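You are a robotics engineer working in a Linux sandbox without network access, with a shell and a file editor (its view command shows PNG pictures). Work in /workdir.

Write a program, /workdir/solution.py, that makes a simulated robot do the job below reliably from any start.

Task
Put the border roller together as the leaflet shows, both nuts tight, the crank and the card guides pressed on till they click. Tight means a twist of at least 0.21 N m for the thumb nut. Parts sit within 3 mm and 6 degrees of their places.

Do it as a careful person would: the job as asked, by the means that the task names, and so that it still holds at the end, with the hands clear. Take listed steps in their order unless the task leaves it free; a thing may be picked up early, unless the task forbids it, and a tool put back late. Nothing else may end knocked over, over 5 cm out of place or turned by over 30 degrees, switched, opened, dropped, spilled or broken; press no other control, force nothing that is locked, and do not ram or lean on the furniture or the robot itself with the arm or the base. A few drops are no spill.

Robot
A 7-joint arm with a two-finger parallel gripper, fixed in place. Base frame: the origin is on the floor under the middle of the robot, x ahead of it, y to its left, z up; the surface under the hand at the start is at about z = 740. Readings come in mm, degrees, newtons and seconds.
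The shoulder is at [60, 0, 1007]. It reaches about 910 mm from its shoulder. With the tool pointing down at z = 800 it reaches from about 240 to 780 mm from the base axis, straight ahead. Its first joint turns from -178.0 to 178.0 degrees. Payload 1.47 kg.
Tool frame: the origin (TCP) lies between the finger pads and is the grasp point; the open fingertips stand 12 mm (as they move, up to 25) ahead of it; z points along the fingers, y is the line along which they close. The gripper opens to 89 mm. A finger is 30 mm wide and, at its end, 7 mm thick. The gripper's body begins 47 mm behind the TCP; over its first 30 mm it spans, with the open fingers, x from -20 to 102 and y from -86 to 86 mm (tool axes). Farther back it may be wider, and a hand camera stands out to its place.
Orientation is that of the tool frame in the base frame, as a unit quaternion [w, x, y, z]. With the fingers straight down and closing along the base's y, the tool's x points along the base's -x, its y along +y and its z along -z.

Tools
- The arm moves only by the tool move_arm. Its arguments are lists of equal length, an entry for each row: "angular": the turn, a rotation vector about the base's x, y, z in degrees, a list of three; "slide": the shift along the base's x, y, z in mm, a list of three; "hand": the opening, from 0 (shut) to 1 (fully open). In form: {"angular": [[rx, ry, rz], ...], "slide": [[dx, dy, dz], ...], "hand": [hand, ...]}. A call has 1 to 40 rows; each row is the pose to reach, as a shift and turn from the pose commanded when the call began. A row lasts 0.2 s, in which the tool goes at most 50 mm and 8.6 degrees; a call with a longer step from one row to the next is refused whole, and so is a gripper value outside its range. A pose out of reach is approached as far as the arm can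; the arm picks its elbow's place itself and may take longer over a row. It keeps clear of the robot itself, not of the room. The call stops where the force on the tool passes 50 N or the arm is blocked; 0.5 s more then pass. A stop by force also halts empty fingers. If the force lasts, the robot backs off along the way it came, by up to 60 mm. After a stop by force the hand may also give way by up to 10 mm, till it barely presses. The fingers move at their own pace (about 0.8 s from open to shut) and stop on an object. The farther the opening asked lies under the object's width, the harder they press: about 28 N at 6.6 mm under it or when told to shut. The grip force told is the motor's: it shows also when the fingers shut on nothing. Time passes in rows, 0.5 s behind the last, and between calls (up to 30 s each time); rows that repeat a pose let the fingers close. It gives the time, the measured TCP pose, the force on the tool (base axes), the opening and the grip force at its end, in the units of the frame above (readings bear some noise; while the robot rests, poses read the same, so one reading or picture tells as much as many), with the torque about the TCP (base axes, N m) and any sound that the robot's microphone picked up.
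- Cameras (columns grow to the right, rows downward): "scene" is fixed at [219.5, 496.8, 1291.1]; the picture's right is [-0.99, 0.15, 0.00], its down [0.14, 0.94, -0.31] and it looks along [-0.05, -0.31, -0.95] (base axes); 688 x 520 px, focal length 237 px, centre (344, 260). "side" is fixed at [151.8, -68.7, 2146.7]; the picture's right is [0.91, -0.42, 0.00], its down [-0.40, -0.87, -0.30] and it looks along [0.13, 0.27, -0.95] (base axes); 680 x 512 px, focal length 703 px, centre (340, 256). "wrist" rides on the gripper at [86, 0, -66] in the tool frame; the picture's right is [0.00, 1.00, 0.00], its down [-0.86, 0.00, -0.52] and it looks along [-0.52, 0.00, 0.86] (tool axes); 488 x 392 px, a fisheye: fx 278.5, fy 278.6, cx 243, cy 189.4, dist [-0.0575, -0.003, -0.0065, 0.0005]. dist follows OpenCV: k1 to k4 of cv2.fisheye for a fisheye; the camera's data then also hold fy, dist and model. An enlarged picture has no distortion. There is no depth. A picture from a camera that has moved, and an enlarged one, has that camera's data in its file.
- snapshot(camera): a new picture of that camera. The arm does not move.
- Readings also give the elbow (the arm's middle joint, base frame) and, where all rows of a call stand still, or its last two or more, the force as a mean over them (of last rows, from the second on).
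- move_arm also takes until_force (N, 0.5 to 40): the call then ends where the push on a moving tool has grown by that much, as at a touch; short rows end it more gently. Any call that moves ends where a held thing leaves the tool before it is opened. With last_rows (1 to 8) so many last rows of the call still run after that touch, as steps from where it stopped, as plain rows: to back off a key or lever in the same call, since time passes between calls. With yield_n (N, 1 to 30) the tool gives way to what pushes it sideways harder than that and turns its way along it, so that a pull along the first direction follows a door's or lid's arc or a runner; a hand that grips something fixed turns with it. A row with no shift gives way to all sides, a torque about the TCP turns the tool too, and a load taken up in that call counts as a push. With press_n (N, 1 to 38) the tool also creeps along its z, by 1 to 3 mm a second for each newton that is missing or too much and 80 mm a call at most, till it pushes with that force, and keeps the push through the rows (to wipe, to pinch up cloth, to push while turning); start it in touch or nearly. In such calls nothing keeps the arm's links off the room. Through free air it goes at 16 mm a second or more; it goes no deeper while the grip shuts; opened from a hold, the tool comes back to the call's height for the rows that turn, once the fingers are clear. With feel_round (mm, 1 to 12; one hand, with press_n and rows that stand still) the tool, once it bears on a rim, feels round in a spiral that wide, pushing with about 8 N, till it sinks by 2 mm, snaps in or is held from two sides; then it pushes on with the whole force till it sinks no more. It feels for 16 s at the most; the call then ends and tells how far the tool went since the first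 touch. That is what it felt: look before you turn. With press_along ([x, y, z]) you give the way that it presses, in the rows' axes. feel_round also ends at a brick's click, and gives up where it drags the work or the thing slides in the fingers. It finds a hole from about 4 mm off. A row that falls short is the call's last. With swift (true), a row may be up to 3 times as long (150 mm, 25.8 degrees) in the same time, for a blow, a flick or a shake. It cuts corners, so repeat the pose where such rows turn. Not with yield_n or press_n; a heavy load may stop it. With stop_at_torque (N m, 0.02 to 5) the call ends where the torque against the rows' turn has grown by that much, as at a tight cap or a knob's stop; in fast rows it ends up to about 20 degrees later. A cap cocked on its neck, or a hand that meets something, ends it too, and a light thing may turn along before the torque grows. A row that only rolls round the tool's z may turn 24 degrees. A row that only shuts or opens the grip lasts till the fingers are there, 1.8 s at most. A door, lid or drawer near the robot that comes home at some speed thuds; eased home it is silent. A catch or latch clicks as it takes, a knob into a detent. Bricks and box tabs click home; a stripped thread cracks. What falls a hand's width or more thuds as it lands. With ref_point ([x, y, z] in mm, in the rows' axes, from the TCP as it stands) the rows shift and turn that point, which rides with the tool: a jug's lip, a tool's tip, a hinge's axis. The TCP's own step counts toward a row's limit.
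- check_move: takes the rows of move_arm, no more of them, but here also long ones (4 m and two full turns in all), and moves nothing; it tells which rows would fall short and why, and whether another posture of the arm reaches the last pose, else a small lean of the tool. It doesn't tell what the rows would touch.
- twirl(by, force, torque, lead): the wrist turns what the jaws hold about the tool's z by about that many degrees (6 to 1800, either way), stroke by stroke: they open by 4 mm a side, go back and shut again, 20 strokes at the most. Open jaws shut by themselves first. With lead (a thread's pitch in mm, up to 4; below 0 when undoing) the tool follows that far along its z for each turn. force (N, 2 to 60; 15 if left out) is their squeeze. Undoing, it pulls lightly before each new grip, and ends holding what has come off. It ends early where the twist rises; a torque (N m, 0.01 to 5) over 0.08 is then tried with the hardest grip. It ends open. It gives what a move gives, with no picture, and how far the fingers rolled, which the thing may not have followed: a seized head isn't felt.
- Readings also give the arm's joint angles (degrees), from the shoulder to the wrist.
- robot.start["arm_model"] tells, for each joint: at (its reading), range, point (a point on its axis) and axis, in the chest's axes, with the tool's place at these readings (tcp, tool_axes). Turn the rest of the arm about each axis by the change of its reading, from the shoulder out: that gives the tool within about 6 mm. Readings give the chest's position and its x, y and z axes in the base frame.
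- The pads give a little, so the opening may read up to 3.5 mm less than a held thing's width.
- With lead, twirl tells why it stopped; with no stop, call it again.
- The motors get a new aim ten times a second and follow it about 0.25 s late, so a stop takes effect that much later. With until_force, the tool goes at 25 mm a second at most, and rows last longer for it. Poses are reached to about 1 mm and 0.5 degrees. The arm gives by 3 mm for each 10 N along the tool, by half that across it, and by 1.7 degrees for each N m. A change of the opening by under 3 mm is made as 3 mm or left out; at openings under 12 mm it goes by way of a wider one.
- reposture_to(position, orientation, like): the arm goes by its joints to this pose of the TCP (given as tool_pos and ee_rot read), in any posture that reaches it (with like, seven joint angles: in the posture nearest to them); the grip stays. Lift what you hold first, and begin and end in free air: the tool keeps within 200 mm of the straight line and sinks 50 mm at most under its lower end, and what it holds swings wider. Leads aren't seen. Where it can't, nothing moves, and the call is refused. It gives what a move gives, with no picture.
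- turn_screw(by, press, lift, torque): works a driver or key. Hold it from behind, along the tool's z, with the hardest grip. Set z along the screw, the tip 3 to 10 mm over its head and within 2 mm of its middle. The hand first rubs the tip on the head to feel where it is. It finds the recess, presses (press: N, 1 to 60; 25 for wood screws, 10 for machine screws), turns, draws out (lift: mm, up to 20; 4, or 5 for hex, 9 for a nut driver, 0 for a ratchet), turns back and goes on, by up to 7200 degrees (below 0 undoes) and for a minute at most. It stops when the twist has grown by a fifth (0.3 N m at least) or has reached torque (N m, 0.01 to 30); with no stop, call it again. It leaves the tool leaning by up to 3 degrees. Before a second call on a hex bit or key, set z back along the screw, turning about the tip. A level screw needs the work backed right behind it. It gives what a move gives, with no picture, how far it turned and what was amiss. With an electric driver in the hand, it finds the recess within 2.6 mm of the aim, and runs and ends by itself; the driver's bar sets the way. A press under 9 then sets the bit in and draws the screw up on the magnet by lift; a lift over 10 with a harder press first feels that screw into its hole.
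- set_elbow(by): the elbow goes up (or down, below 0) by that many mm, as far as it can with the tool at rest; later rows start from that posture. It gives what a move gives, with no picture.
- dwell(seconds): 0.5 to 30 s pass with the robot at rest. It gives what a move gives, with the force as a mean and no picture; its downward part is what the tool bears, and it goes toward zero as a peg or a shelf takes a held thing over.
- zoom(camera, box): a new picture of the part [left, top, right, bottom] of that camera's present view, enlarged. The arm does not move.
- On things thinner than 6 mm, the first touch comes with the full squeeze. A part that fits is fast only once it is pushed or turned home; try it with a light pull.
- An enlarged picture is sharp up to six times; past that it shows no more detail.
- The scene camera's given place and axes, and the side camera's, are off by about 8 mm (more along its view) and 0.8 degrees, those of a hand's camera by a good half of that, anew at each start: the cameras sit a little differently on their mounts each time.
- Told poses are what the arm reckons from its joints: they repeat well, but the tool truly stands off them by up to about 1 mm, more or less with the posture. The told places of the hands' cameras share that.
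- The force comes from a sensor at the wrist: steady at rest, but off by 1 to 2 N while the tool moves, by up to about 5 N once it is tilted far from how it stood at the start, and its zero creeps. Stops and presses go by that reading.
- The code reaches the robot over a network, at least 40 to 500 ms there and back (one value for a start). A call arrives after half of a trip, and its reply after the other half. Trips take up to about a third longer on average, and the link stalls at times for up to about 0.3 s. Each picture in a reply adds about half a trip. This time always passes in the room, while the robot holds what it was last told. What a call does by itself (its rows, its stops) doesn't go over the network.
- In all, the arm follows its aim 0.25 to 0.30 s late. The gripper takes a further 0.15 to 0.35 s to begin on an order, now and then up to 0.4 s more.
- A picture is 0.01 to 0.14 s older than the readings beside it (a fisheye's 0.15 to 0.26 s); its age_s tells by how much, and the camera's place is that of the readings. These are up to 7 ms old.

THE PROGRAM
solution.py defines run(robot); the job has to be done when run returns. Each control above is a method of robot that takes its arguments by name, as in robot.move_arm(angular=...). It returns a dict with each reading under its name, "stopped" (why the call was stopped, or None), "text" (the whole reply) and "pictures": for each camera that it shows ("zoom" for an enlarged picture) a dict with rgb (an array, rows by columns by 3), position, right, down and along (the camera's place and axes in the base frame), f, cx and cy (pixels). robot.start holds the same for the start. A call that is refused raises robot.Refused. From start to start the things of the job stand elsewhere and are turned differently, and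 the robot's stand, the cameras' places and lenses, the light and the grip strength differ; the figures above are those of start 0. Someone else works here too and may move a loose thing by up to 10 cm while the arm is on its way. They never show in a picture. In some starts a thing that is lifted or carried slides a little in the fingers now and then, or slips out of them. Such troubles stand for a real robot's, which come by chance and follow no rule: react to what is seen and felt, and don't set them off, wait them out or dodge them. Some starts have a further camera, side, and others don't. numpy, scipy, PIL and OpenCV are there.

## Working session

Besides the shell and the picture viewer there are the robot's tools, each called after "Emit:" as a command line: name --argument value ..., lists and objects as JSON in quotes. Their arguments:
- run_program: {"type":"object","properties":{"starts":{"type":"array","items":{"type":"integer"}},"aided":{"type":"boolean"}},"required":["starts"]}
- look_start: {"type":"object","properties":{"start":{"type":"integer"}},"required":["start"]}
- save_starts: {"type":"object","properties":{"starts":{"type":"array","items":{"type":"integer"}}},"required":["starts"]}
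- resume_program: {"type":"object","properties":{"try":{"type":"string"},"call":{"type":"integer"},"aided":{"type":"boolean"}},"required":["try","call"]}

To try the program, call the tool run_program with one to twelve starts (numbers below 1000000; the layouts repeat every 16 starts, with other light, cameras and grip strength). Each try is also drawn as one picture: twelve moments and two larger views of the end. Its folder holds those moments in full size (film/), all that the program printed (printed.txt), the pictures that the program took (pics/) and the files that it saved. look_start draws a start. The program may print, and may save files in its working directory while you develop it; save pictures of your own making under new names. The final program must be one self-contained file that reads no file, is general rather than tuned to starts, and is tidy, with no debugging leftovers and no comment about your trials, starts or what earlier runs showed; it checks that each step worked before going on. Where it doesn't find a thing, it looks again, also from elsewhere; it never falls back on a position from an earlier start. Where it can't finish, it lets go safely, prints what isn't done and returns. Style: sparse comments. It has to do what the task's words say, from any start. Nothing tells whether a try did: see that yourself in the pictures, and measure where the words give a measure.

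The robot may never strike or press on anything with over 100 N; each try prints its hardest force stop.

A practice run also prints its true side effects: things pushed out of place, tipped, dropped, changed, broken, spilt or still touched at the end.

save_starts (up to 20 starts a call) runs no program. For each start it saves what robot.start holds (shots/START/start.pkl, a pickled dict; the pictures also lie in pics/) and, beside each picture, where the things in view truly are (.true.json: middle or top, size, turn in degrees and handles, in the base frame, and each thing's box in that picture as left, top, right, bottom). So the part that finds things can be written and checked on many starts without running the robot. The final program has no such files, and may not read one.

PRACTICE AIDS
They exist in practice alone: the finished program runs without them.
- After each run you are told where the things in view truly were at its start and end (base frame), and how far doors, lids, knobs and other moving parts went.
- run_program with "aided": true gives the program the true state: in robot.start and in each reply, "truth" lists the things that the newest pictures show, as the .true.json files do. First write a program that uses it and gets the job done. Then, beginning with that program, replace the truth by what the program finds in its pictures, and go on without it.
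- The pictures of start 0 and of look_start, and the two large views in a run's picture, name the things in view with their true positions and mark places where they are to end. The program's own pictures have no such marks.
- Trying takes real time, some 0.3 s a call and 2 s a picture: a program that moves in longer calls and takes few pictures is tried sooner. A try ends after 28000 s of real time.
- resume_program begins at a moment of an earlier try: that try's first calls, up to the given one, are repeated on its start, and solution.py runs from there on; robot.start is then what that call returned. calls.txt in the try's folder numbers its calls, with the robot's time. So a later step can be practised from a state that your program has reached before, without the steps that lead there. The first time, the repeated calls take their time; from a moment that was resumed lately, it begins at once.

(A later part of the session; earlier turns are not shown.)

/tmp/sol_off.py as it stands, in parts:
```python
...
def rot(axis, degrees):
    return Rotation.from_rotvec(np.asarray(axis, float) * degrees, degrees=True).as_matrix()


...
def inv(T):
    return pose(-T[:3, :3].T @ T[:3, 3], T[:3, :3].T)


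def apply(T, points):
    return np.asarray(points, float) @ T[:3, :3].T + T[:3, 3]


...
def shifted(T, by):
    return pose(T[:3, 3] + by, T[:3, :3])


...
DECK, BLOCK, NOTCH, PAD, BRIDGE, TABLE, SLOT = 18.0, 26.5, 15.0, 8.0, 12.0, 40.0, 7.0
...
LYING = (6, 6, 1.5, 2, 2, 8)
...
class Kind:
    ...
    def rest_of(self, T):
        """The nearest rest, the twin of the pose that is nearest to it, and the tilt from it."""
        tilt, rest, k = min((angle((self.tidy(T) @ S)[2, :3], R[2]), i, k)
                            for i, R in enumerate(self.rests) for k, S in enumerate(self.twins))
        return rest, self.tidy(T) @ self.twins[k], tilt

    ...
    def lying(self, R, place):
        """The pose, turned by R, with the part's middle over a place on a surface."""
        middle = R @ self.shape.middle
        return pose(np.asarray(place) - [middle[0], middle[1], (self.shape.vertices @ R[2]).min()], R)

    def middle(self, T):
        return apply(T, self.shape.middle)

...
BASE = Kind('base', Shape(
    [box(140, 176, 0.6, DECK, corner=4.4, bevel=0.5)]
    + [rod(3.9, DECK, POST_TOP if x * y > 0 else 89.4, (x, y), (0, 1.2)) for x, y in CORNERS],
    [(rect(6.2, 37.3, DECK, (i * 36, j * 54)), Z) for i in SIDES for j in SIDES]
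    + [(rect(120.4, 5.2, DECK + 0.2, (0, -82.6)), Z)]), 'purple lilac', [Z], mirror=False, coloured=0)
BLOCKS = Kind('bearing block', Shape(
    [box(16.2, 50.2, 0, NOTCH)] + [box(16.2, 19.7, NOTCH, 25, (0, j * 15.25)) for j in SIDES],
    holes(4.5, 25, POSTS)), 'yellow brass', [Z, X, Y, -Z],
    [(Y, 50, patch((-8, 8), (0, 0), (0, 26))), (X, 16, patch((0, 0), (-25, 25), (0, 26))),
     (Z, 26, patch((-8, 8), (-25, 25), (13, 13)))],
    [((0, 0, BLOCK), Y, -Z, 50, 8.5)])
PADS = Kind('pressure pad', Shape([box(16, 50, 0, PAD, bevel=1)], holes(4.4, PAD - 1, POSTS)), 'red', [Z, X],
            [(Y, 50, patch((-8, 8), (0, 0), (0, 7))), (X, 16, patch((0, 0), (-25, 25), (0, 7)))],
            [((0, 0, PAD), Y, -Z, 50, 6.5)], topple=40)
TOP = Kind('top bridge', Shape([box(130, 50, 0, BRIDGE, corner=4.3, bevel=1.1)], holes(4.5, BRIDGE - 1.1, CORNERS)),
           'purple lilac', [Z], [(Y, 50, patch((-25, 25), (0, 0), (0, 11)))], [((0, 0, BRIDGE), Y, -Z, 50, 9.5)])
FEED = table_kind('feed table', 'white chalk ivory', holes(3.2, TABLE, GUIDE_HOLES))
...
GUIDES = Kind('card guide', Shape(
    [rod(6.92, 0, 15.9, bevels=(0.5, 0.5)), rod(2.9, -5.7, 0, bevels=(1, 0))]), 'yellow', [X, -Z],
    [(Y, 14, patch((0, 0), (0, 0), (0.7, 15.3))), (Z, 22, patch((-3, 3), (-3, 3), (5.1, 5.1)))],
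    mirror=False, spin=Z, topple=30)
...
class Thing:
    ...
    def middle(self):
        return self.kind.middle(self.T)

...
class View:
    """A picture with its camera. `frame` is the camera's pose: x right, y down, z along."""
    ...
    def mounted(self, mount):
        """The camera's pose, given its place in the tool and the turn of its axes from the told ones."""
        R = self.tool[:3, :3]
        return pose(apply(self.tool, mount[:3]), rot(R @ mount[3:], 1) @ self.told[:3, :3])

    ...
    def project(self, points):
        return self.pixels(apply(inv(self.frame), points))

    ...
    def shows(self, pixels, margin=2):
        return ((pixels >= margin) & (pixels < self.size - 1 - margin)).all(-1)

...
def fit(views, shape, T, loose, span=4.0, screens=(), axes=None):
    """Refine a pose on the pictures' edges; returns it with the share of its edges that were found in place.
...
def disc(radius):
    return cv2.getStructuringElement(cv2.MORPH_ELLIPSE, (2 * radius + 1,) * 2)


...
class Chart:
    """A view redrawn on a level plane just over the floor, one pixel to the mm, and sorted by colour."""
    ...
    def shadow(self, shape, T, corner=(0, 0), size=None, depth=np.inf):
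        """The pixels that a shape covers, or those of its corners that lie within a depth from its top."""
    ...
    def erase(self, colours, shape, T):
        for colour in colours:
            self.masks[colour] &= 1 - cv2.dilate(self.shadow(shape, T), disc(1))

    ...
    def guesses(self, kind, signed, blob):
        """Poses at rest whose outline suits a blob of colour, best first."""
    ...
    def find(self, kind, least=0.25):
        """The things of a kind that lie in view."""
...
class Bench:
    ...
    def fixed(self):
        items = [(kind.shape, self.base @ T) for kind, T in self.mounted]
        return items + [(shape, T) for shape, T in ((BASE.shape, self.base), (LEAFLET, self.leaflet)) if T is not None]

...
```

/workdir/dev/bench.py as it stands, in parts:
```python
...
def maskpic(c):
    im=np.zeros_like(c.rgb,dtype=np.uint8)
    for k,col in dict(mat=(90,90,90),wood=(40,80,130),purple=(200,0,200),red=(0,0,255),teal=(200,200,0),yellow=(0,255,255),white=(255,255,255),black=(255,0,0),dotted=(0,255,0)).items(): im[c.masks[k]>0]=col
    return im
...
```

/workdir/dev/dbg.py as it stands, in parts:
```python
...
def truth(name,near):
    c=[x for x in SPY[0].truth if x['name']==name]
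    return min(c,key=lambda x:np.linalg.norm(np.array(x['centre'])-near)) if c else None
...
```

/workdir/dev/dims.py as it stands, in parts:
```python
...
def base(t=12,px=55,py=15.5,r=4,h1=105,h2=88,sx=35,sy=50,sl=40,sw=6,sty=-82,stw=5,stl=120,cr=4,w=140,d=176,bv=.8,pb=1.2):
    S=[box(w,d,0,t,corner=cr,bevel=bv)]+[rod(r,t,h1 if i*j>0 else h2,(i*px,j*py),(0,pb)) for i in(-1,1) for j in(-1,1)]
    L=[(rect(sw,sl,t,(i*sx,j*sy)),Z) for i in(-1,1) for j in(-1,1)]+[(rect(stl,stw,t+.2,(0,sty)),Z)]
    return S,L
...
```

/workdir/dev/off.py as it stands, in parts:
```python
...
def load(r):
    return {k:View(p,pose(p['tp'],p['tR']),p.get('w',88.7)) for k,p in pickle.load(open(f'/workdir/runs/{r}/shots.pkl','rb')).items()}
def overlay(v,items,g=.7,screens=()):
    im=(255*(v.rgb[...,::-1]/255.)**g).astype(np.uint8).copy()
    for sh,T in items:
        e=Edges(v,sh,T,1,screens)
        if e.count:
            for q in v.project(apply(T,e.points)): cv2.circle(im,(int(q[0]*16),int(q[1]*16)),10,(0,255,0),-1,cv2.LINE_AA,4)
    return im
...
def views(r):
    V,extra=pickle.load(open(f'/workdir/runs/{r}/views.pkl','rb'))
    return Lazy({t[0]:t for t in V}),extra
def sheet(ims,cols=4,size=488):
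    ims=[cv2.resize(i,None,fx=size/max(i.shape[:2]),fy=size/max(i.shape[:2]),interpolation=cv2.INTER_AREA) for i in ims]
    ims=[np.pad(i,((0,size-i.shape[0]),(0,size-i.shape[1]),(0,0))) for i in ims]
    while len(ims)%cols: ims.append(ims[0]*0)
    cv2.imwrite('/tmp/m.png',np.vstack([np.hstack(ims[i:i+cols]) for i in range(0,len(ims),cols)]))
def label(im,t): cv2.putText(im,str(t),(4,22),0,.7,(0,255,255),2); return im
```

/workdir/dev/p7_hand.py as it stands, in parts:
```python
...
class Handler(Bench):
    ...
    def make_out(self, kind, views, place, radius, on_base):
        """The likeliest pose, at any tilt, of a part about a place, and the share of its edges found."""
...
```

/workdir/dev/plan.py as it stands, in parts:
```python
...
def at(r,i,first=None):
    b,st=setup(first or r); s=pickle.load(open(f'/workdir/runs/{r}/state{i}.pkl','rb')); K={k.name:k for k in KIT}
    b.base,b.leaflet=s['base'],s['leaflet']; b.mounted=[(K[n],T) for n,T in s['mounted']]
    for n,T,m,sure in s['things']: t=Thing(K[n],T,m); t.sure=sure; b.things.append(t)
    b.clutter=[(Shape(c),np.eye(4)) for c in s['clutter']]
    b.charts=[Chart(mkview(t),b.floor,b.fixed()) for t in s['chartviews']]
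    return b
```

```bash
cd /workdir/dev; cat > /tmp/hang.py <<'EOF'
import sys; sys.path.insert(0,'/workdir/dev')
from plan import *
import faulthandler
faulthandler.dump_traceback_later(90,repeat=False,exit=True)
r='051_start211'
b=at(r,6)
def pic(n):
    p=json.load(open(f'/workdir/runs/{r}/pics/{n}_zoom.json')); p['rgb']=cv2.imread(f'/workdir/runs/{r}/pics/{n}_zoom.png')[...,::-1].copy()
    v=View(p); tool=v.told@inv(b.arm.camera); v=View(p,tool,88.7); v.frame=v.mounted(b.arm.mount); return v
vs=[pic(n) for n in (511,514,518)]
sheet([v.rgb[...,::-1].copy() for v in [pic(507)]+vs])
t=time.time()
T,s=b.make_out(GUIDES,vs,b.base[:3,3],130,True)
print(s,T if T is None else GUIDES.middle(T),time.time()-t)
EOF
OMP_NUM_THREADS=1 timeout 200 python3 -u /tmp/hang.py
```

```text
0.5087719298245614 [478.56 282.8  805.3 ] 21.814754962921143
```

```bash
cd /workdir/dev; cat > /tmp/hang.py <<'EOF'
import sys; sys.path.insert(0,'/workdir/dev')
from plan import *
r='051_start211'
b=at(r,6)
def pic(n):
    p=json.load(open(f'/workdir/runs/{r}/pics/{n}_zoom.json')); p['rgb']=cv2.imread(f'/workdir/runs/{r}/pics/{n}_zoom.png')[...,::-1].copy()
    v=View(p); tool=v.told@inv(b.arm.camera); v=View(p,tool,88.7); v.frame=v.mounted(b.arm.mount); return v
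vs=[pic(n) for n in (511,514,518)]
class Loop(Exception): pass
n=[0]; ob=Chart.blobs
def blobs(s,k,m):
    n[0]+=1
    if n[0]>25: raise Loop
    return ob(s,k,m)
Chart.blobs=blobs
rng=np.random.default_rng(0); B=b.base.copy(); kind=GUIDES
for i in range(10):
    b.base=shifted(B,[0,0.8,0]+rng.normal(0,.4,3)*[1,1,0]*(i>0))
    mounted=[(BASE,np.eye(4))]+b.mounted
    levels={DECK}|{int(T[2, 3] + other.shape.high[2]) for other, T in mounted if other in (BLOCKS, FEED, PADS, TOP)}
    out=[]
    for v in vs:
        for l in levels:
            c=Chart(v,b.floor+l)
            for o,T in mounted:
                if o.colour.split()[0]=='yellow': c.erase(['yellow'],o.shape,b.base@T)
            n[0]=0
            try: c.find(kind,0.1); out.append(n[0])
            except Loop: out.append('LOOP')
    print(i,out)
EOF
OMP_NUM_THREADS=1 timeout 200 python3 -u /tmp/hang.py
```

```text
0 [4, 4, 4, 4, 5, 4, 4, 5, 4]
1 [4, 4, 4, 4, 5, 4, 4, 5, 4]
2 [4, 4, 4, 4, 5, 4, 4, 5, 4]
3 [4, 4, 4, 4, 5, 4, 4, 5, 4]
4 [4, 4, 4, 4, 5, 4, 4, 5, 4]
5 [4, 4, 4, 4, 5, 4, 4, 5, 4]
6 [4, 4, 4, 4, 5, 4, 4, 5, 4]
7 [4, 4, 4, 4, 5, 4, 4, 5, 4]
8 [4, 4, 4, 4, 5, 4, 4, 5, 4]
9 [4, 4, 4, 4, 5, 4, 4, 5, 4]
```

View /tmp/m.png

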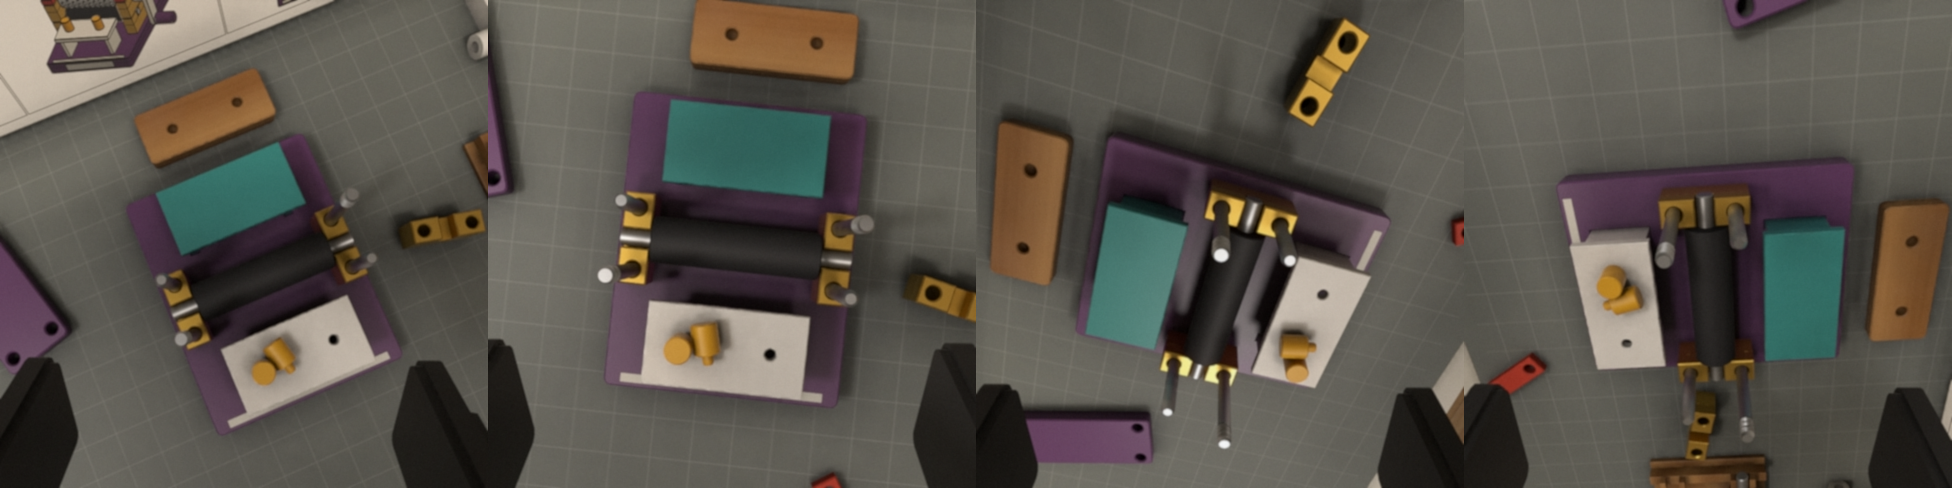

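```bash
cd /workdir/dev; grep -n "while " p[1-8]_*.py; ls -la --time-style=full-iso /workdir/runs/051_start211/ /workdir/runs/051_start211/pics | egrep "log.txt|calls|518|514|printed|state6"; cat drop.py; grep -n "STEP 1[45]" -A40 /workdir/runs/051_start203/log.txt | cut -c1-260 | tail -60
```

```text
p4_find.py:167:        while blobs:
p7_hand.py:277:        """The likeliest thing of a kind; the bench is looked over again while there is no likely one."""
-rw-r--r--   1 agent agent    9729 1970-01-01 00:00:00.000000000 +0000 calls.txt
-rw-r--r--   1 agent agent    8209 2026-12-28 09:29:39.010832374 +0000 log.txt
drwxr-xr-x   2 agent agent    4096 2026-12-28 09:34:06.514843657 +0000 pics
-rw-r--r--   1 agent agent     418 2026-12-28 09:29:18.086831492 +0000 printed.txt
-rw-r--r--   1 agent agent 3366884 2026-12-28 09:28:49.226830274 +0000 state6.pkl
drwxr-xr-x 2 agent agent   4096 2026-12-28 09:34:06.514843657 +0000 .
-rw-r--r-- 1 agent agent 245183 1970-01-01 00:00:00.000000000 +0000 218_zoom.png
-rw-r--r-- 1 agent agent    200 1970-01-01 00:00:00.000000000 +0000 514_zoom.json
-rw-r--r-- 1 agent agent 269671 1970-01-01 00:00:00.000000000 +0000 514_zoom.png
-rw-r--r-- 1 agent agent    197 1970-01-01 00:00:00.000000000 +0000 518_zoom.json
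-rw-r--r-- 1 agent agent 254361 1970-01-01 00:00:00.000000000 +0000 518_zoom.png
_travel=Bench.travel; _lift=Handler.lift
_rng=[None]; _fresh=[False]
def lift(self,grasp): _lift(self,grasp); _fresh[0]=True
def travel(self,goal,opening=None):
    if _rng[0] is None: _rng[0]=np.random.default_rng(int(abs(self.base[0,3]*1e4))%100000 if self.base is not None else 1) if self.held else None
    fresh,_fresh[0]=_fresh[0],False
    if fresh and self.held and _rng[0].random()<DROP:
        arm=self.arm; way=self.route(arm.T,arm.joints,goal,arm.width,self.held,self.obstacles())
        if way:
            path=[arm.T]; q=arm.joints
            for T,joints in way:
                if joints is None:
                    far,tu=apart(path[-1],T); n=int(max(far/25,tu/5))+1; A=path[-1]; path+=[between(A,T,i/n) for i in range(1,n+1)]; q=arm.kin.solve([T],q)[0][0]
                else:
                    n=int(np.abs((joints-q)*[3,3,2,2,1,1,1]).max()/5)+2; path+=list(arm.kin.forward(np.linspace(q,joints,n))[0][1:]); q=joints
            k=min(int(_rng[0].uniform(0.05,0.7)*len(path)),30); P=path[1:k+4]; P+=[P[-1]]*3; T=arm.T; arm.gripped=None
            w=min(1,(arm.width+22)/FULL_WIDTH)
            arm.call('move_arm',slide=[(p[:3,3]-T[:3,3]).tolist() for p in P],angular=[rotvec(p[:3,:3]@T[:3,:3].T).tolist() for p in P],hand=[0]*k+[w]*(len(P)-k))
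            arm.opening=w; arm.jaws(0); log('DROP',self.held.kind.name,apply(inv(self.leaflet),arm.T[:3,3]),apply(inv(self.base),arm.T[:3,3]))
            raise Mishap('the part slipped out of the fingers')
    return _travel(self,goal,opening)
Bench.travel=travel; Handler.lift=lift; DROP=0.4
336:STEP 14 thumb nut 1264 688
337-   1268 examine thumb nut [0.7, 0.71, 0.63] (2, 13.667588469440899) [586.84  40.97 749.5 ]
338-   1275 nudge False [-30.   0.   0.] [ 0.17 -0.02 -7.1  -0.08  0.08 -0.  ] [-0.5  0.6  0.1]
339-   1283 examine thumb nut [0.72, 0.72, 0.72] (2, 5.639431835304396e-05) [592.78  41.46 755.18]
340-   1289 take 0 0.71 [ 1.09 -0.14 -0.    0.    0.   -1.79] [593.87  41.61 755.18]
341-   1295 gripped 29.9 [-0.08  0.08 -0.39  0.06 -0.1   0.04]
342-   1297 HEARD thud
343-   1298 DROP thumb nut [ 121.57 -174.21  160.78] [-96.46 -48.68 160.78]
344-   1298 MISHAP the part slipped out of the fingers ['mount', 'fetch', 'lay_down', 'travel']
345-   1305 base 0.87 [ 0.75 -0.5  -0.   -0.   -0.    0.  ]
346-   1318 on base 0.74 [556.4  206.   747.03] (0, 9.870913920052551)
347-   1321 examine thumb nut [0.77, 0.69, 0.7] (0, 3.7848960228913473) [555.85 206.5  746.85]
348-   1327 take 0 0.67 [-0.05 -1.06  2.38 -3.76 -0.39 -0.01] [556.37 206.84 749.17]
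349-   1330 gripped 29.7 [ 0.05  0.01  0.71 -0.21  0.09  0.15]
350-   1335 held [ 0.2   0.03  0.23 -0.    0.    0.01] 0.68 0.56 [-0.94 -0.15  1.63  0.01 -0.71  0.01]
351-   1336 base 0.97 [-0.61  0.5   0.02 -0.   -0.   -0.08]
352-   1337 hover 0 [-0.2   0.28 -0.    0.2   0.12 -0.06]
353-   1338 seat -3.23 [-0.1  2.1 -0.3] []
354-   1339 twirl 2.91 fingers rolled: 230.0 | strokes: 2 | stopped: the grip shut on nothing {'fingers rolled': 230.0, 'strokes': 2}
355-   1342 base 0.82 [-0.72 -0.46 -0.01  0.   -0.    0.02]
356-   1342 MISHAP the thumb nut is not tight ['fasten', 'tighten']
357-   1347 base 0.81 [ 0.46 -1.05  0.01 -0.   -0.    0.08]
358-   1350 sits 140 0.64 1.0 [-0.16  0.98  0.  ] 2.59
359-   1353 sits 230 0.5 0.75 [ 0.86  1.58 -0.15] 1.32
360-   1357 sits 40 0.55 0.89 [ 0.75  1.02 -0.78] 1.15
361-   1419 stray 0.62 [520.15 249.8  740.  ] (1, 29.881034151522698)
362-   1454 examine thumb nut [0.51] (1, 16.335228677167308) [522.59 249.25 739.7 ]
363-   1527 stray 0.59 [443.1  281.28 780.07] (1, 24.422741084020274)
364-   1552 examine thumb nut [0.27] (1, 24.27528641135497) [443.3  282.11 780.09]
365-Traceback (most recent call last):
366-  File "solution.py", line 2422, in run
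367-    j.do(step)
368-    ~~~~^^^^^^
369-  File "solution.py", line 2287, in do
370-    self.mount(step)
371-    ~~~~~~~~~~^^^^^^
372-  File "solution.py", line 2222, in mount
373-    self.fetch(kind, [self.place_for(step, *grip)[1] for grip in kind.grips])
374-    ~~~~~~~~~~^^^^^^^^^^^^^^^^^^^^^^^^^^^^^^^^^^^^^^^^^^^^^^^^^^^^^^^^^^^^^^^
375-  File "solution.py", line 1833, in fetch
376-    thing = self.next_thing(kind)
```

```bash
cd /workdir/runs; for r in 045_* 051_*; do echo $r $(stat -c %y $r/start.pkl | cut -c12-19) log $(stat -c %y $r/log.txt | cut -c12-19) pics $(stat -c %y $r/pics | cut -c12-19) $(grep STEP $r/log.txt | tail -1); done; nproc; free -g
```

```text
045_start184 07:34:16 log 07:59:57 pics 07:59:54 STEP 15 crank 624 155
045_start188 07:34:04 log 07:57:39 pics 07:57:34 STEP 15 crank 573 133
045_start189 07:34:16 log 07:59:17 pics 07:59:13 STEP 15 crank 652 179
045_start190 07:34:02 log 08:01:42 pics 08:01:38 STEP 15 crank 664 188
045_start191 07:34:17 log 07:54:03 pics 07:53:43 STEP 3 feed table 152 65
045_start192 07:34:03 log 07:55:57 pics 07:55:53 STEP 15 crank 527 139
045_start193 07:33:51 log 07:58:50 pics 07:58:46 STEP 15 crank 636 148
045_start194 07:34:17 log 07:59:18 pics 07:59:14 STEP 15 crank 544 142
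045_start195 07:33:51 log 07:50:49 pics 07:50:34 STEP 6 card guide 285 95
045_start196 07:33:51 log 07:57:43 pics 07:57:37 STEP 15 crank 613 128
045_start197 07:34:02 log 07:57:28 pics 07:57:24 STEP 15 crank 548 148
045_start200 07:33:51 log 07:56:24 pics 07:56:21 STEP 15 crank 530 137
051_start201 09:05:01 log 10:28:16 pics 10:25:43 STEP 3 feed table 144 62
051_start202 09:05:13 log 10:08:44 pics 10:08:27 STEP 2 plain roller 141 80
051_start203 09:05:36 log 11:01:53 pics 11:01:53 STEP 14 thumb nut 1264 688
051_start204 09:05:21 log 09:49:35 pics 09:49:26 STEP 3 feed table 185 101
051_start205 09:05:00 log 10:37:17 pics 10:36:03 STEP 3 feed table 241 279
051_start206 09:05:31 log 10:55:41 pics 10:55:16 STEP 6 card guide 1134 1075
051_start207 09:05:20 log 09:59:57 pics 09:59:56 STEP 5 card guide 341 164
051_start208 09:05:35 log 10:36:13 pics 10:34:19 STEP 3 feed table 185 93
051_start209 09:05:01 log 10:36:13 pics 10:36:09 STEP 14 thumb nut 906 391
051_start210 09:05:33 log 09:59:22 pics 09:58:31 STEP 2 plain roller 125 56
051_start211 09:05:01 log 09:29:39 pics 09:34:06 STEP 6 card guide 431 199
051_start212 09:05:18 log 10:54:41 pics 10:54:29 STEP 3 feed table 250 141
2
               total        used        free      shared  buff/cache   available
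Mem:               3           0           3           0           0           3
Swap:              0           0           0
```

```bash
cd /workdir/dev; grep -n "STEP 3" -A60 /workdir/runs/051_start205/log.txt | cut -c1-200 | head -60; cat > /tmp/a.py <<'EOF'
import sys; sys.path.insert(0,'/workdir/dev')
from plan import *
ims=[]
V,_=views('051_start203')
for n in (1321,1335,1350): ims.append(label(overlay(V[n],[]),n))
V,_=views('051_start205'); b=at('051_start205',3)
p=np.array([302,-11,766.]); print(apply(inv(b.leaflet),p))
c=[n for n in V if n>241 and V[n].shows(V[n].project(p),20)]
print(c)
for n in c[-5:]:
    v=V[n]; im=overlay(v,[]); cv2.circle(im,tuple(v.project(p).astype(int)),40,(0,255,0),1); ims.append(label(im,n))
sheet(ims,4,400)
EOF
OMP_NUM_THREADS=1 timeout 200 python3 -u /tmp/a.py
```

```text
49:STEP 3 feed table 241 279
50-   246 examine feed table [0.92, 0.92] (0, 0.9879544967521926) [282.69 -32.65 768.04]
51-   252 take 0 0.72 [ 0.08  0.49 -0.44  0.12 -0.19 -0.06] [282.24 -32.7  767.61]
52-   254 gripped 44.1 [-0.34 -0.41 -0.07  0.19  0.2   0.15]
53-   257 DROP feed table [-101.53 -259.79  148.58] [-76.63 -79.81 148.58]
54-   257 MISHAP the part slipped out of the fingers ['mount', 'fetch', 'lay_down', 'travel']
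55-   264 base 0.78 [ 0.22 -0.91  0.04 -0.01  0.    0.01]
56-Traceback (most recent call last):
57-  File "solution.py", line 2422, in run
58-    j.do(step)
59-    ~~~~^^^^^^
60-  File "solution.py", line 2287, in do
61-    self.mount(step)
62-    ~~~~~~~~~~^^^^^^
63-  File "solution.py", line 2222, in mount
64-    self.fetch(kind, [self.place_for(step, *grip)[1] for grip in kind.grips])
65-    ~~~~~~~~~~^^^^^^^^^^^^^^^^^^^^^^^^^^^^^^^^^^^^^^^^^^^^^^^^^^^^^^^^^^^^^^^
66-  File "solution.py", line 1833, in fetch
67-    thing = self.next_thing(kind)
68-  File "solution.py", line 1761, in next_thing
69-    raise Stuck(f'no {kind.name} is to be had')
70-<run_path>.Stuck: no feed table is to be had
[-124.8  -335.5    19.68]
[246, 252, 268, 275, 296, 314, 321, 325, 327, 354, 357, 361, 378, 393, 408, 415, 423, 427, 429, 437, 439, 453, 456, 460]
```

View /tmp/m.png

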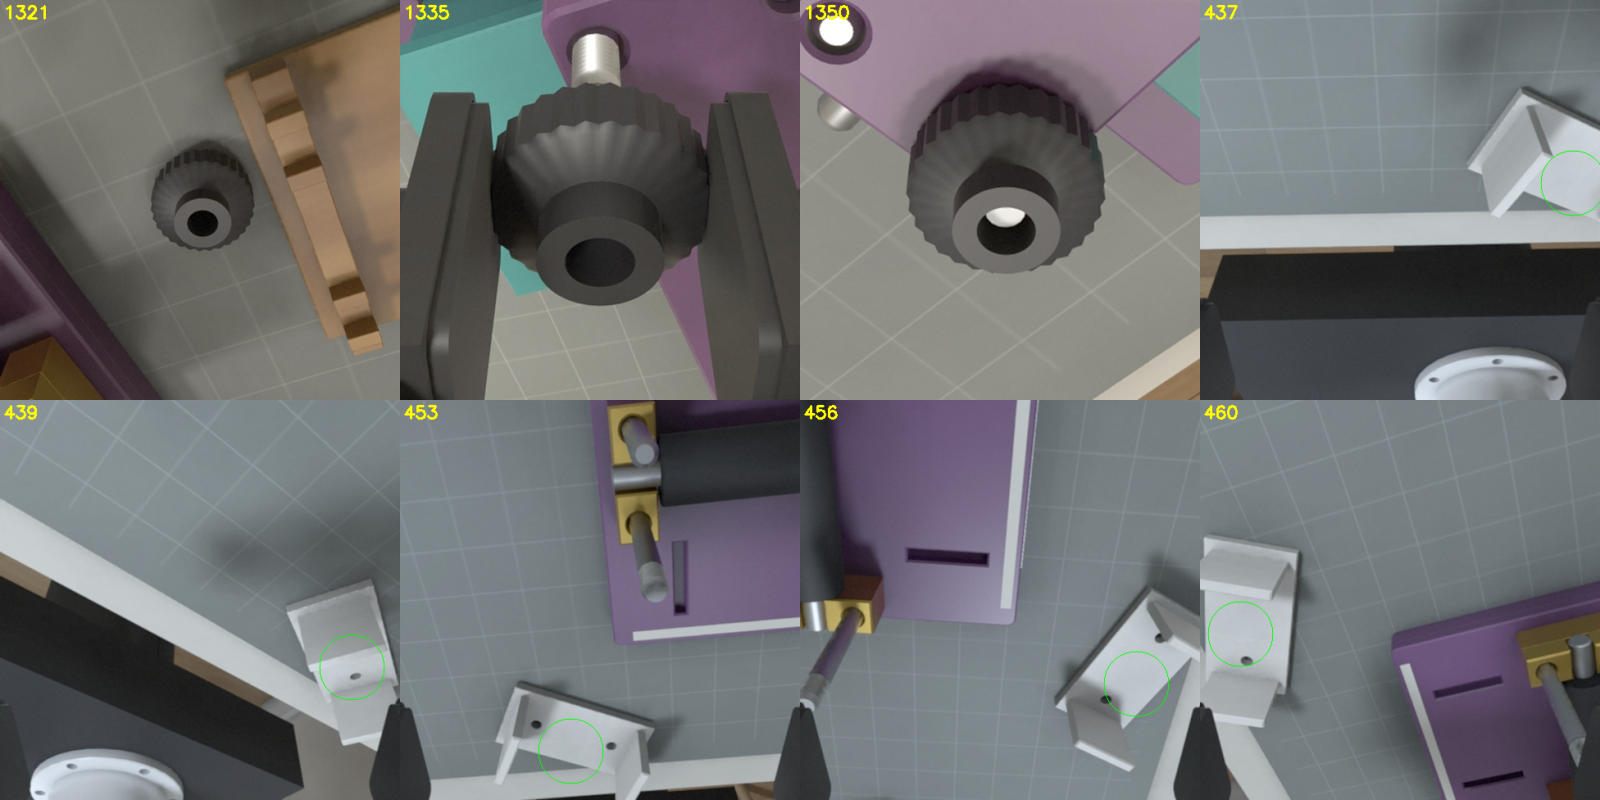

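```bash
cd /workdir/dev; cp -r /workdir/dev /tmp/dev_bak_1125; cat > /tmp/a.py <<'EOF'
import sys; sys.path.insert(0,'/workdir/dev')
from plan import *
ims=[]
V,_=views('051_start205'); b=at('051_start205',3)
p=np.array([302,-11,766.])
for n in (268,275,296,321,325,357,378,393):
    v=V[n]; c=Chart(v,b.floor,b.fixed()); th=c.find(FEED,0.05)
    print(n,[(round(t.merit,2),t.middle.round(),FEED.rest_of(t.T)[0]) for t in th],[[int(x.sum()) for x in c.blobs(FEED,c.masks[k])] for k in FEED.colour.split()])
    im=overlay(v,[(FEED.shape,t.T) for t in th]); ims+=[label(im,n),maskpic(c)]
sheet(ims,4,400)
EOF
OMP_NUM_THREADS=1 timeout 200 python3 -u /tmp/a.py
```

```text
268 [(0.14, array([313., -22., 787.]), 1), (0.16, array([243.,  12., 761.]), 2), (0.15, array([243., -38., 761.]), 2), (0.19, array([319., -26., 787.]), 1), (0.11, array([271.,  -7., 761.]), 2), (0.08, array([272.,  83., 761.]), 2)] [[7854], [4212, 1283], [8225]]
275 [] [[695], [], [706]]
296 [(0.13, array([325., -15., 787.]), 1), (0.19, array([244., -18., 767.]), 2), (0.17, array([244.,  75., 767.]), 2), (0.09, array([245., 155., 767.]), 2), (0.16, array([321., -33., 781.]), 1), (0.16, array([244., -18., 767.]), 2), (0.08, array([273.,  70., 767.]), 2), (0.05, array([270., 155., 761.]), 2)] [[8558], [4729, 1260], [9272]]
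321 [(0.18, array([299., -17., 787.]), 1), (0.09, array([234.,   2., 767.]), 2), (0.07, array([301., -14., 787.]), 1), (0.1, array([233.,  15., 761.]), 2), (0.09, array([246., 101., 767.]), 2)] [[4032, 1454], [3371, 1219], [4041, 1662]]
325 [(0.22, array([326.,  74., 766.]), 0), (0.15, array([270.,  16., 761.]), 2), (0.19, array([270.,  95., 761.]), 2), (0.06, array([ 94.,  -3., 767.]), 2), (0.08, array([275., 107., 767.]), 3), (0.12, array([305.,   6., 766.]), 0), (0.12, array([216.,  -6., 787.]), 1), (0.08, array([201.,  32., 781.]), 1)] [[8338, 22221], [912, 3097, 1230, 9444], [8338, 22277]]
357 [(0.09, array([333., -63., 787.]), 1)] [[1968], [1213], [2137]]
378 [(0.13, array([324., -16., 787.]), 1), (0.09, array([245., -15., 766.]), 2), (0.09, array([245.,  76., 767.]), 2), (0.1, array([244., 178., 761.]), 2), (0.07, array([499., 225., 787.]), 1), (0.18, array([324., -30., 787.]), 1), (0.18, array([306., -16., 767.]), 2)] [[9672, 1426], [5305, 1258, 930], [10189, 1426]]
393 [(0.07, array([505., 282., 787.]), 1), (0.08, array([327., 261., 781.]), 1), (0.06, array([432., 263., 781.]), 1), (0.13, array([261., 188., 761.]), 2), (0.11, array([266.,  34., 767.]), 2), (0.08, array([273., 105., 766.]), 2), (0.1, array([425., 281., 766.]), 0), (0.1, array([507., 269., 781.]), 1), (0.09, array([324., 257., 781.]), 1), (0.07, array([339., 261., 787.]), 1), (0.12, array([291.,   1., 760.]), 0), (0.09, array([266.,  88., 767.]), 2), (0.12, array([261., 181., 761.]), 2)] [[880, 8095, 12193], [4115, 881, 10228], [882, 8490, 12209]]
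```

View /tmp/m.png

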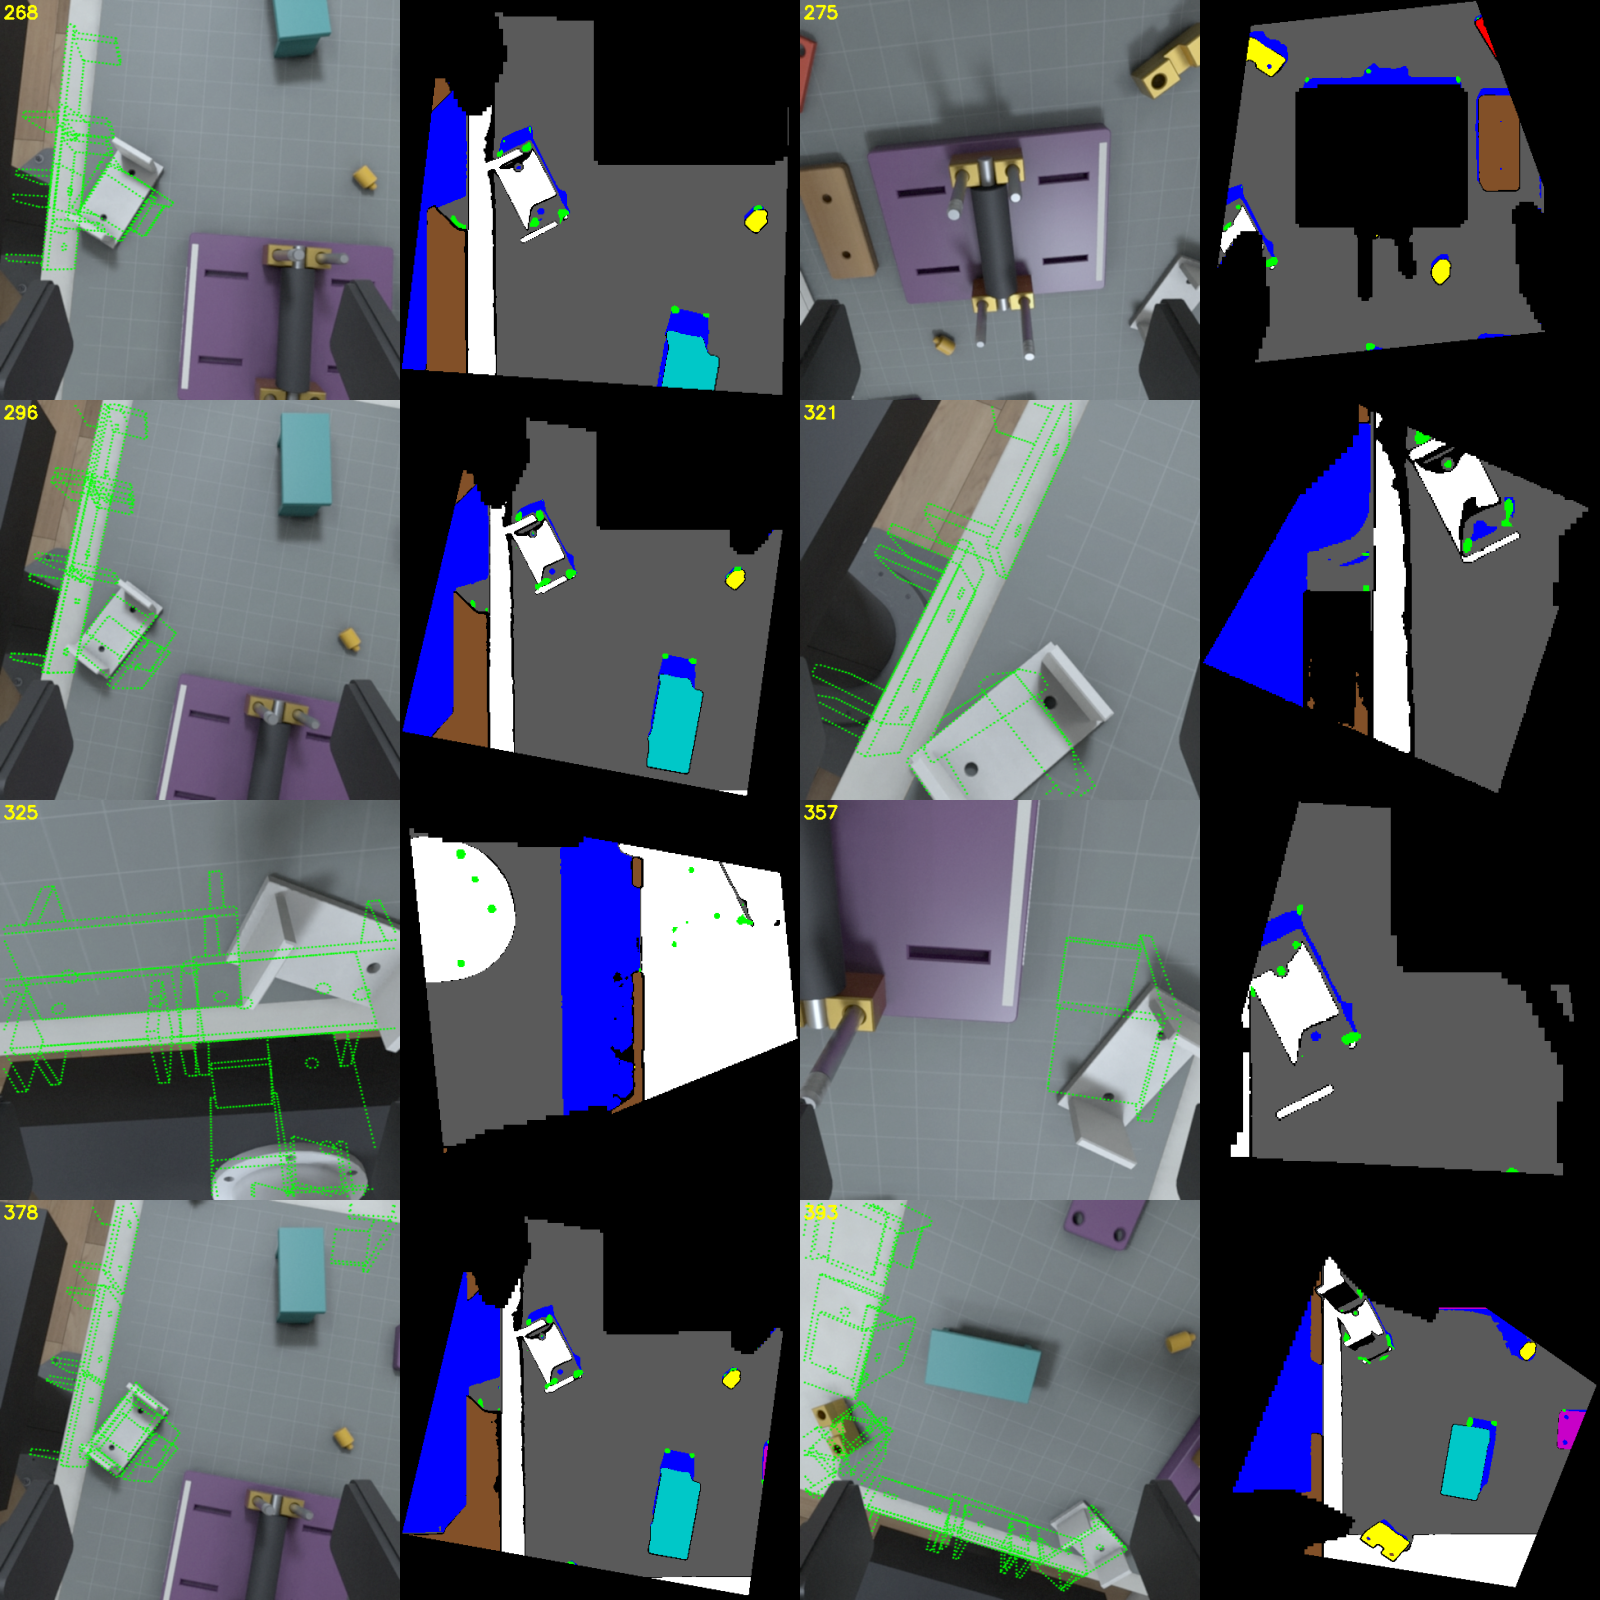

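```bash
cd /workdir/dev; cat > /tmp/a.py <<'EOF'
import sys; sys.path.insert(0,'/workdir/dev')
from plan import *
V,_=views('051_start205'); b=at('051_start205',3)
best=max((fit([V[268],V[321]],FEED.shape,FEED.lying(rot(Z,y)@FEED.rests[3],[302,-11,b.floor]),LYING,5) for y in range(0,180,10)),key=lambda f:f[1]); T=best[0]; print(best[1],FEED.middle(T))
for n in (268,296,321,378,393,408,415):
    v=V[n]; c=Chart(v,b.floor,b.fixed()); out=f'{n} share {fit([v],FEED.shape,T,LYING,5,b.fixed())[1]:.2f}'
    for col in FEED.colour.split():
        inside=c.shadow(FEED.shape,T); rim=cv2.dilate(inside,disc(5))-cv2.dilate(inside,disc(1))
        for blob in c.blobs(FEED,c.masks[col]):
            if (blob&(inside>0)).sum()<300: continue
            signed=np.where(blob,1,np.where(c.seen,-1,-.2)).astype(np.float32)
            g=c.guesses(FEED,signed,cv2.boundingRect(blob.astype(np.uint8)))
            out+=f' | {col} true {(signed[inside>0].mean()-signed[rim>0].mean())/2:.2f} '+' '.join(f'{s:.2f}/{FEED.rest_of(P)[0]}' for s,P in g)
    print(out)
EOF
OMP_NUM_THREADS=1 timeout 200 python3 -u /tmp/a.py; python3 - <<'EOF'
import pickle
t=pickle.load(open('/workdir/dev/truth.pkl','rb'))
print({x['name'] for x in t[0]})
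for k in range(16): print(k,[(x['name'][:4],x['centre'],x.get('size')) for x in t[k] if x['name'] in ('feed table',) or 'mat' in x['name']])
EOF
```

```text
0.7286821705426356 [301.97 -12.26 767.98]
268 share 0.68 | white true 0.46 0.42/0 0.73/1 0.67/1 0.67/1 | chalk true 0.31 0.56/1 0.52/1 0.52/1 0.49/1 0.48/1 0.48/1 | ivory true 0.49 0.48/0 0.74/1 0.72/1 0.70/1 0.65/1 0.64/1
296 share 0.84 | white true 0.48 0.43/0 0.76/1 0.69/1 0.64/1 0.62/1 | chalk true 0.31 0.56/1 0.55/1 0.52/1 0.51/1 0.51/1 0.50/1 | ivory true 0.59 0.52/0 0.75/1 0.72/1 0.67/1 0.66/1 0.65/1
321 share 0.82 | white true 0.31 0.44/1 0.44/1 0.42/1 | chalk true 0.25  | ivory true 0.36 0.46/1 0.43/1 0.43/1 0.41/1 0.40/1
378 share 0.80 | white true 0.54 0.46/0 0.79/1 0.72/1 0.66/1 0.66/1 | chalk true 0.31 0.58/1 0.56/1 0.54/1 0.54/1 0.53/1 0.52/1 | ivory true 0.60 0.51/0 0.76/1 0.73/1 0.68/1 0.66/1
393 share 0.69 | white true -0.06  | white true 0.16 0.42/0 0.67/1 0.63/1 0.60/1 0.60/2 0.55/1 | chalk true 0.10  | ivory true -0.06  | ivory true 0.06 0.49/0 0.76/1 0.74/1 0.70/1 0.67/1 0.65/1
408 share 0.77 | white true 0.37 0.51/0 0.83/1 0.76/1 0.75/1 0.73/1 | chalk true 0.26 0.56/1 0.56/1 0.50/1 0.50/1 0.47/1 0.47/1 | ivory true 0.34 0.51/0 0.80/1 0.73/1 0.72/1 0.69/1
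415 share 0.52 | white true 0.15  | ivory true 0.16 
{'top bridge', 'feed table', 'thumb nut', 'pressure pad', 'card guide', 'exit table', 'bearing block', 'roller base', 'dotted roller', 'plain roller'}
0 [('feed', [255.0, 418.0, 766.0], [86.0, 44.0, 40.0])]
1 [('feed', [253.0, 269.0, 766.0], [86.0, 44.0, 40.0])]
2 [('feed', [245.0, 380.0, 766.0], [86.0, 44.0, 40.0])]
3 [('feed', [269.0, 478.0, 766.0], [86.0, 44.0, 40.0])]
4 [('feed', [404.0, 410.0, 766.0], [86.0, 44.0, 40.0])]
5 [('feed', [393.0, 446.0, 766.0], [86.0, 44.0, 40.0])]
6 [('feed', [436.0, 78.0, 766.0], [86.0, 44.0, 40.0])]
7 [('feed', [333.0, 325.0, 766.0], [86.0, 44.0, 40.0])]
8 [('feed', [352.0, 228.0, 766.0], [86.0, 44.0, 40.0])]
9 [('feed', [320.0, 222.0, 766.0], [86.0, 44.0, 40.0])]
10 [('feed', [343.0, 465.0, 766.0], [86.0, 44.0, 40.0])]
11 [('feed', [336.0, 356.0, 766.0], [86.0, 44.0, 40.0])]
12 [('feed', [331.0, 317.0, 766.0], [86.0, 44.0, 40.0])]
13 [('feed', [282.0, -32.0, 766.0], [86.0, 44.0, 40.0])]
14 [('feed', [168.0, 535.0, 766.0], [86.0, 44.0, 40.0])]
15 [('feed', [436.0, 477.0, 766.0], [86.0, 44.0, 40.0])]
```

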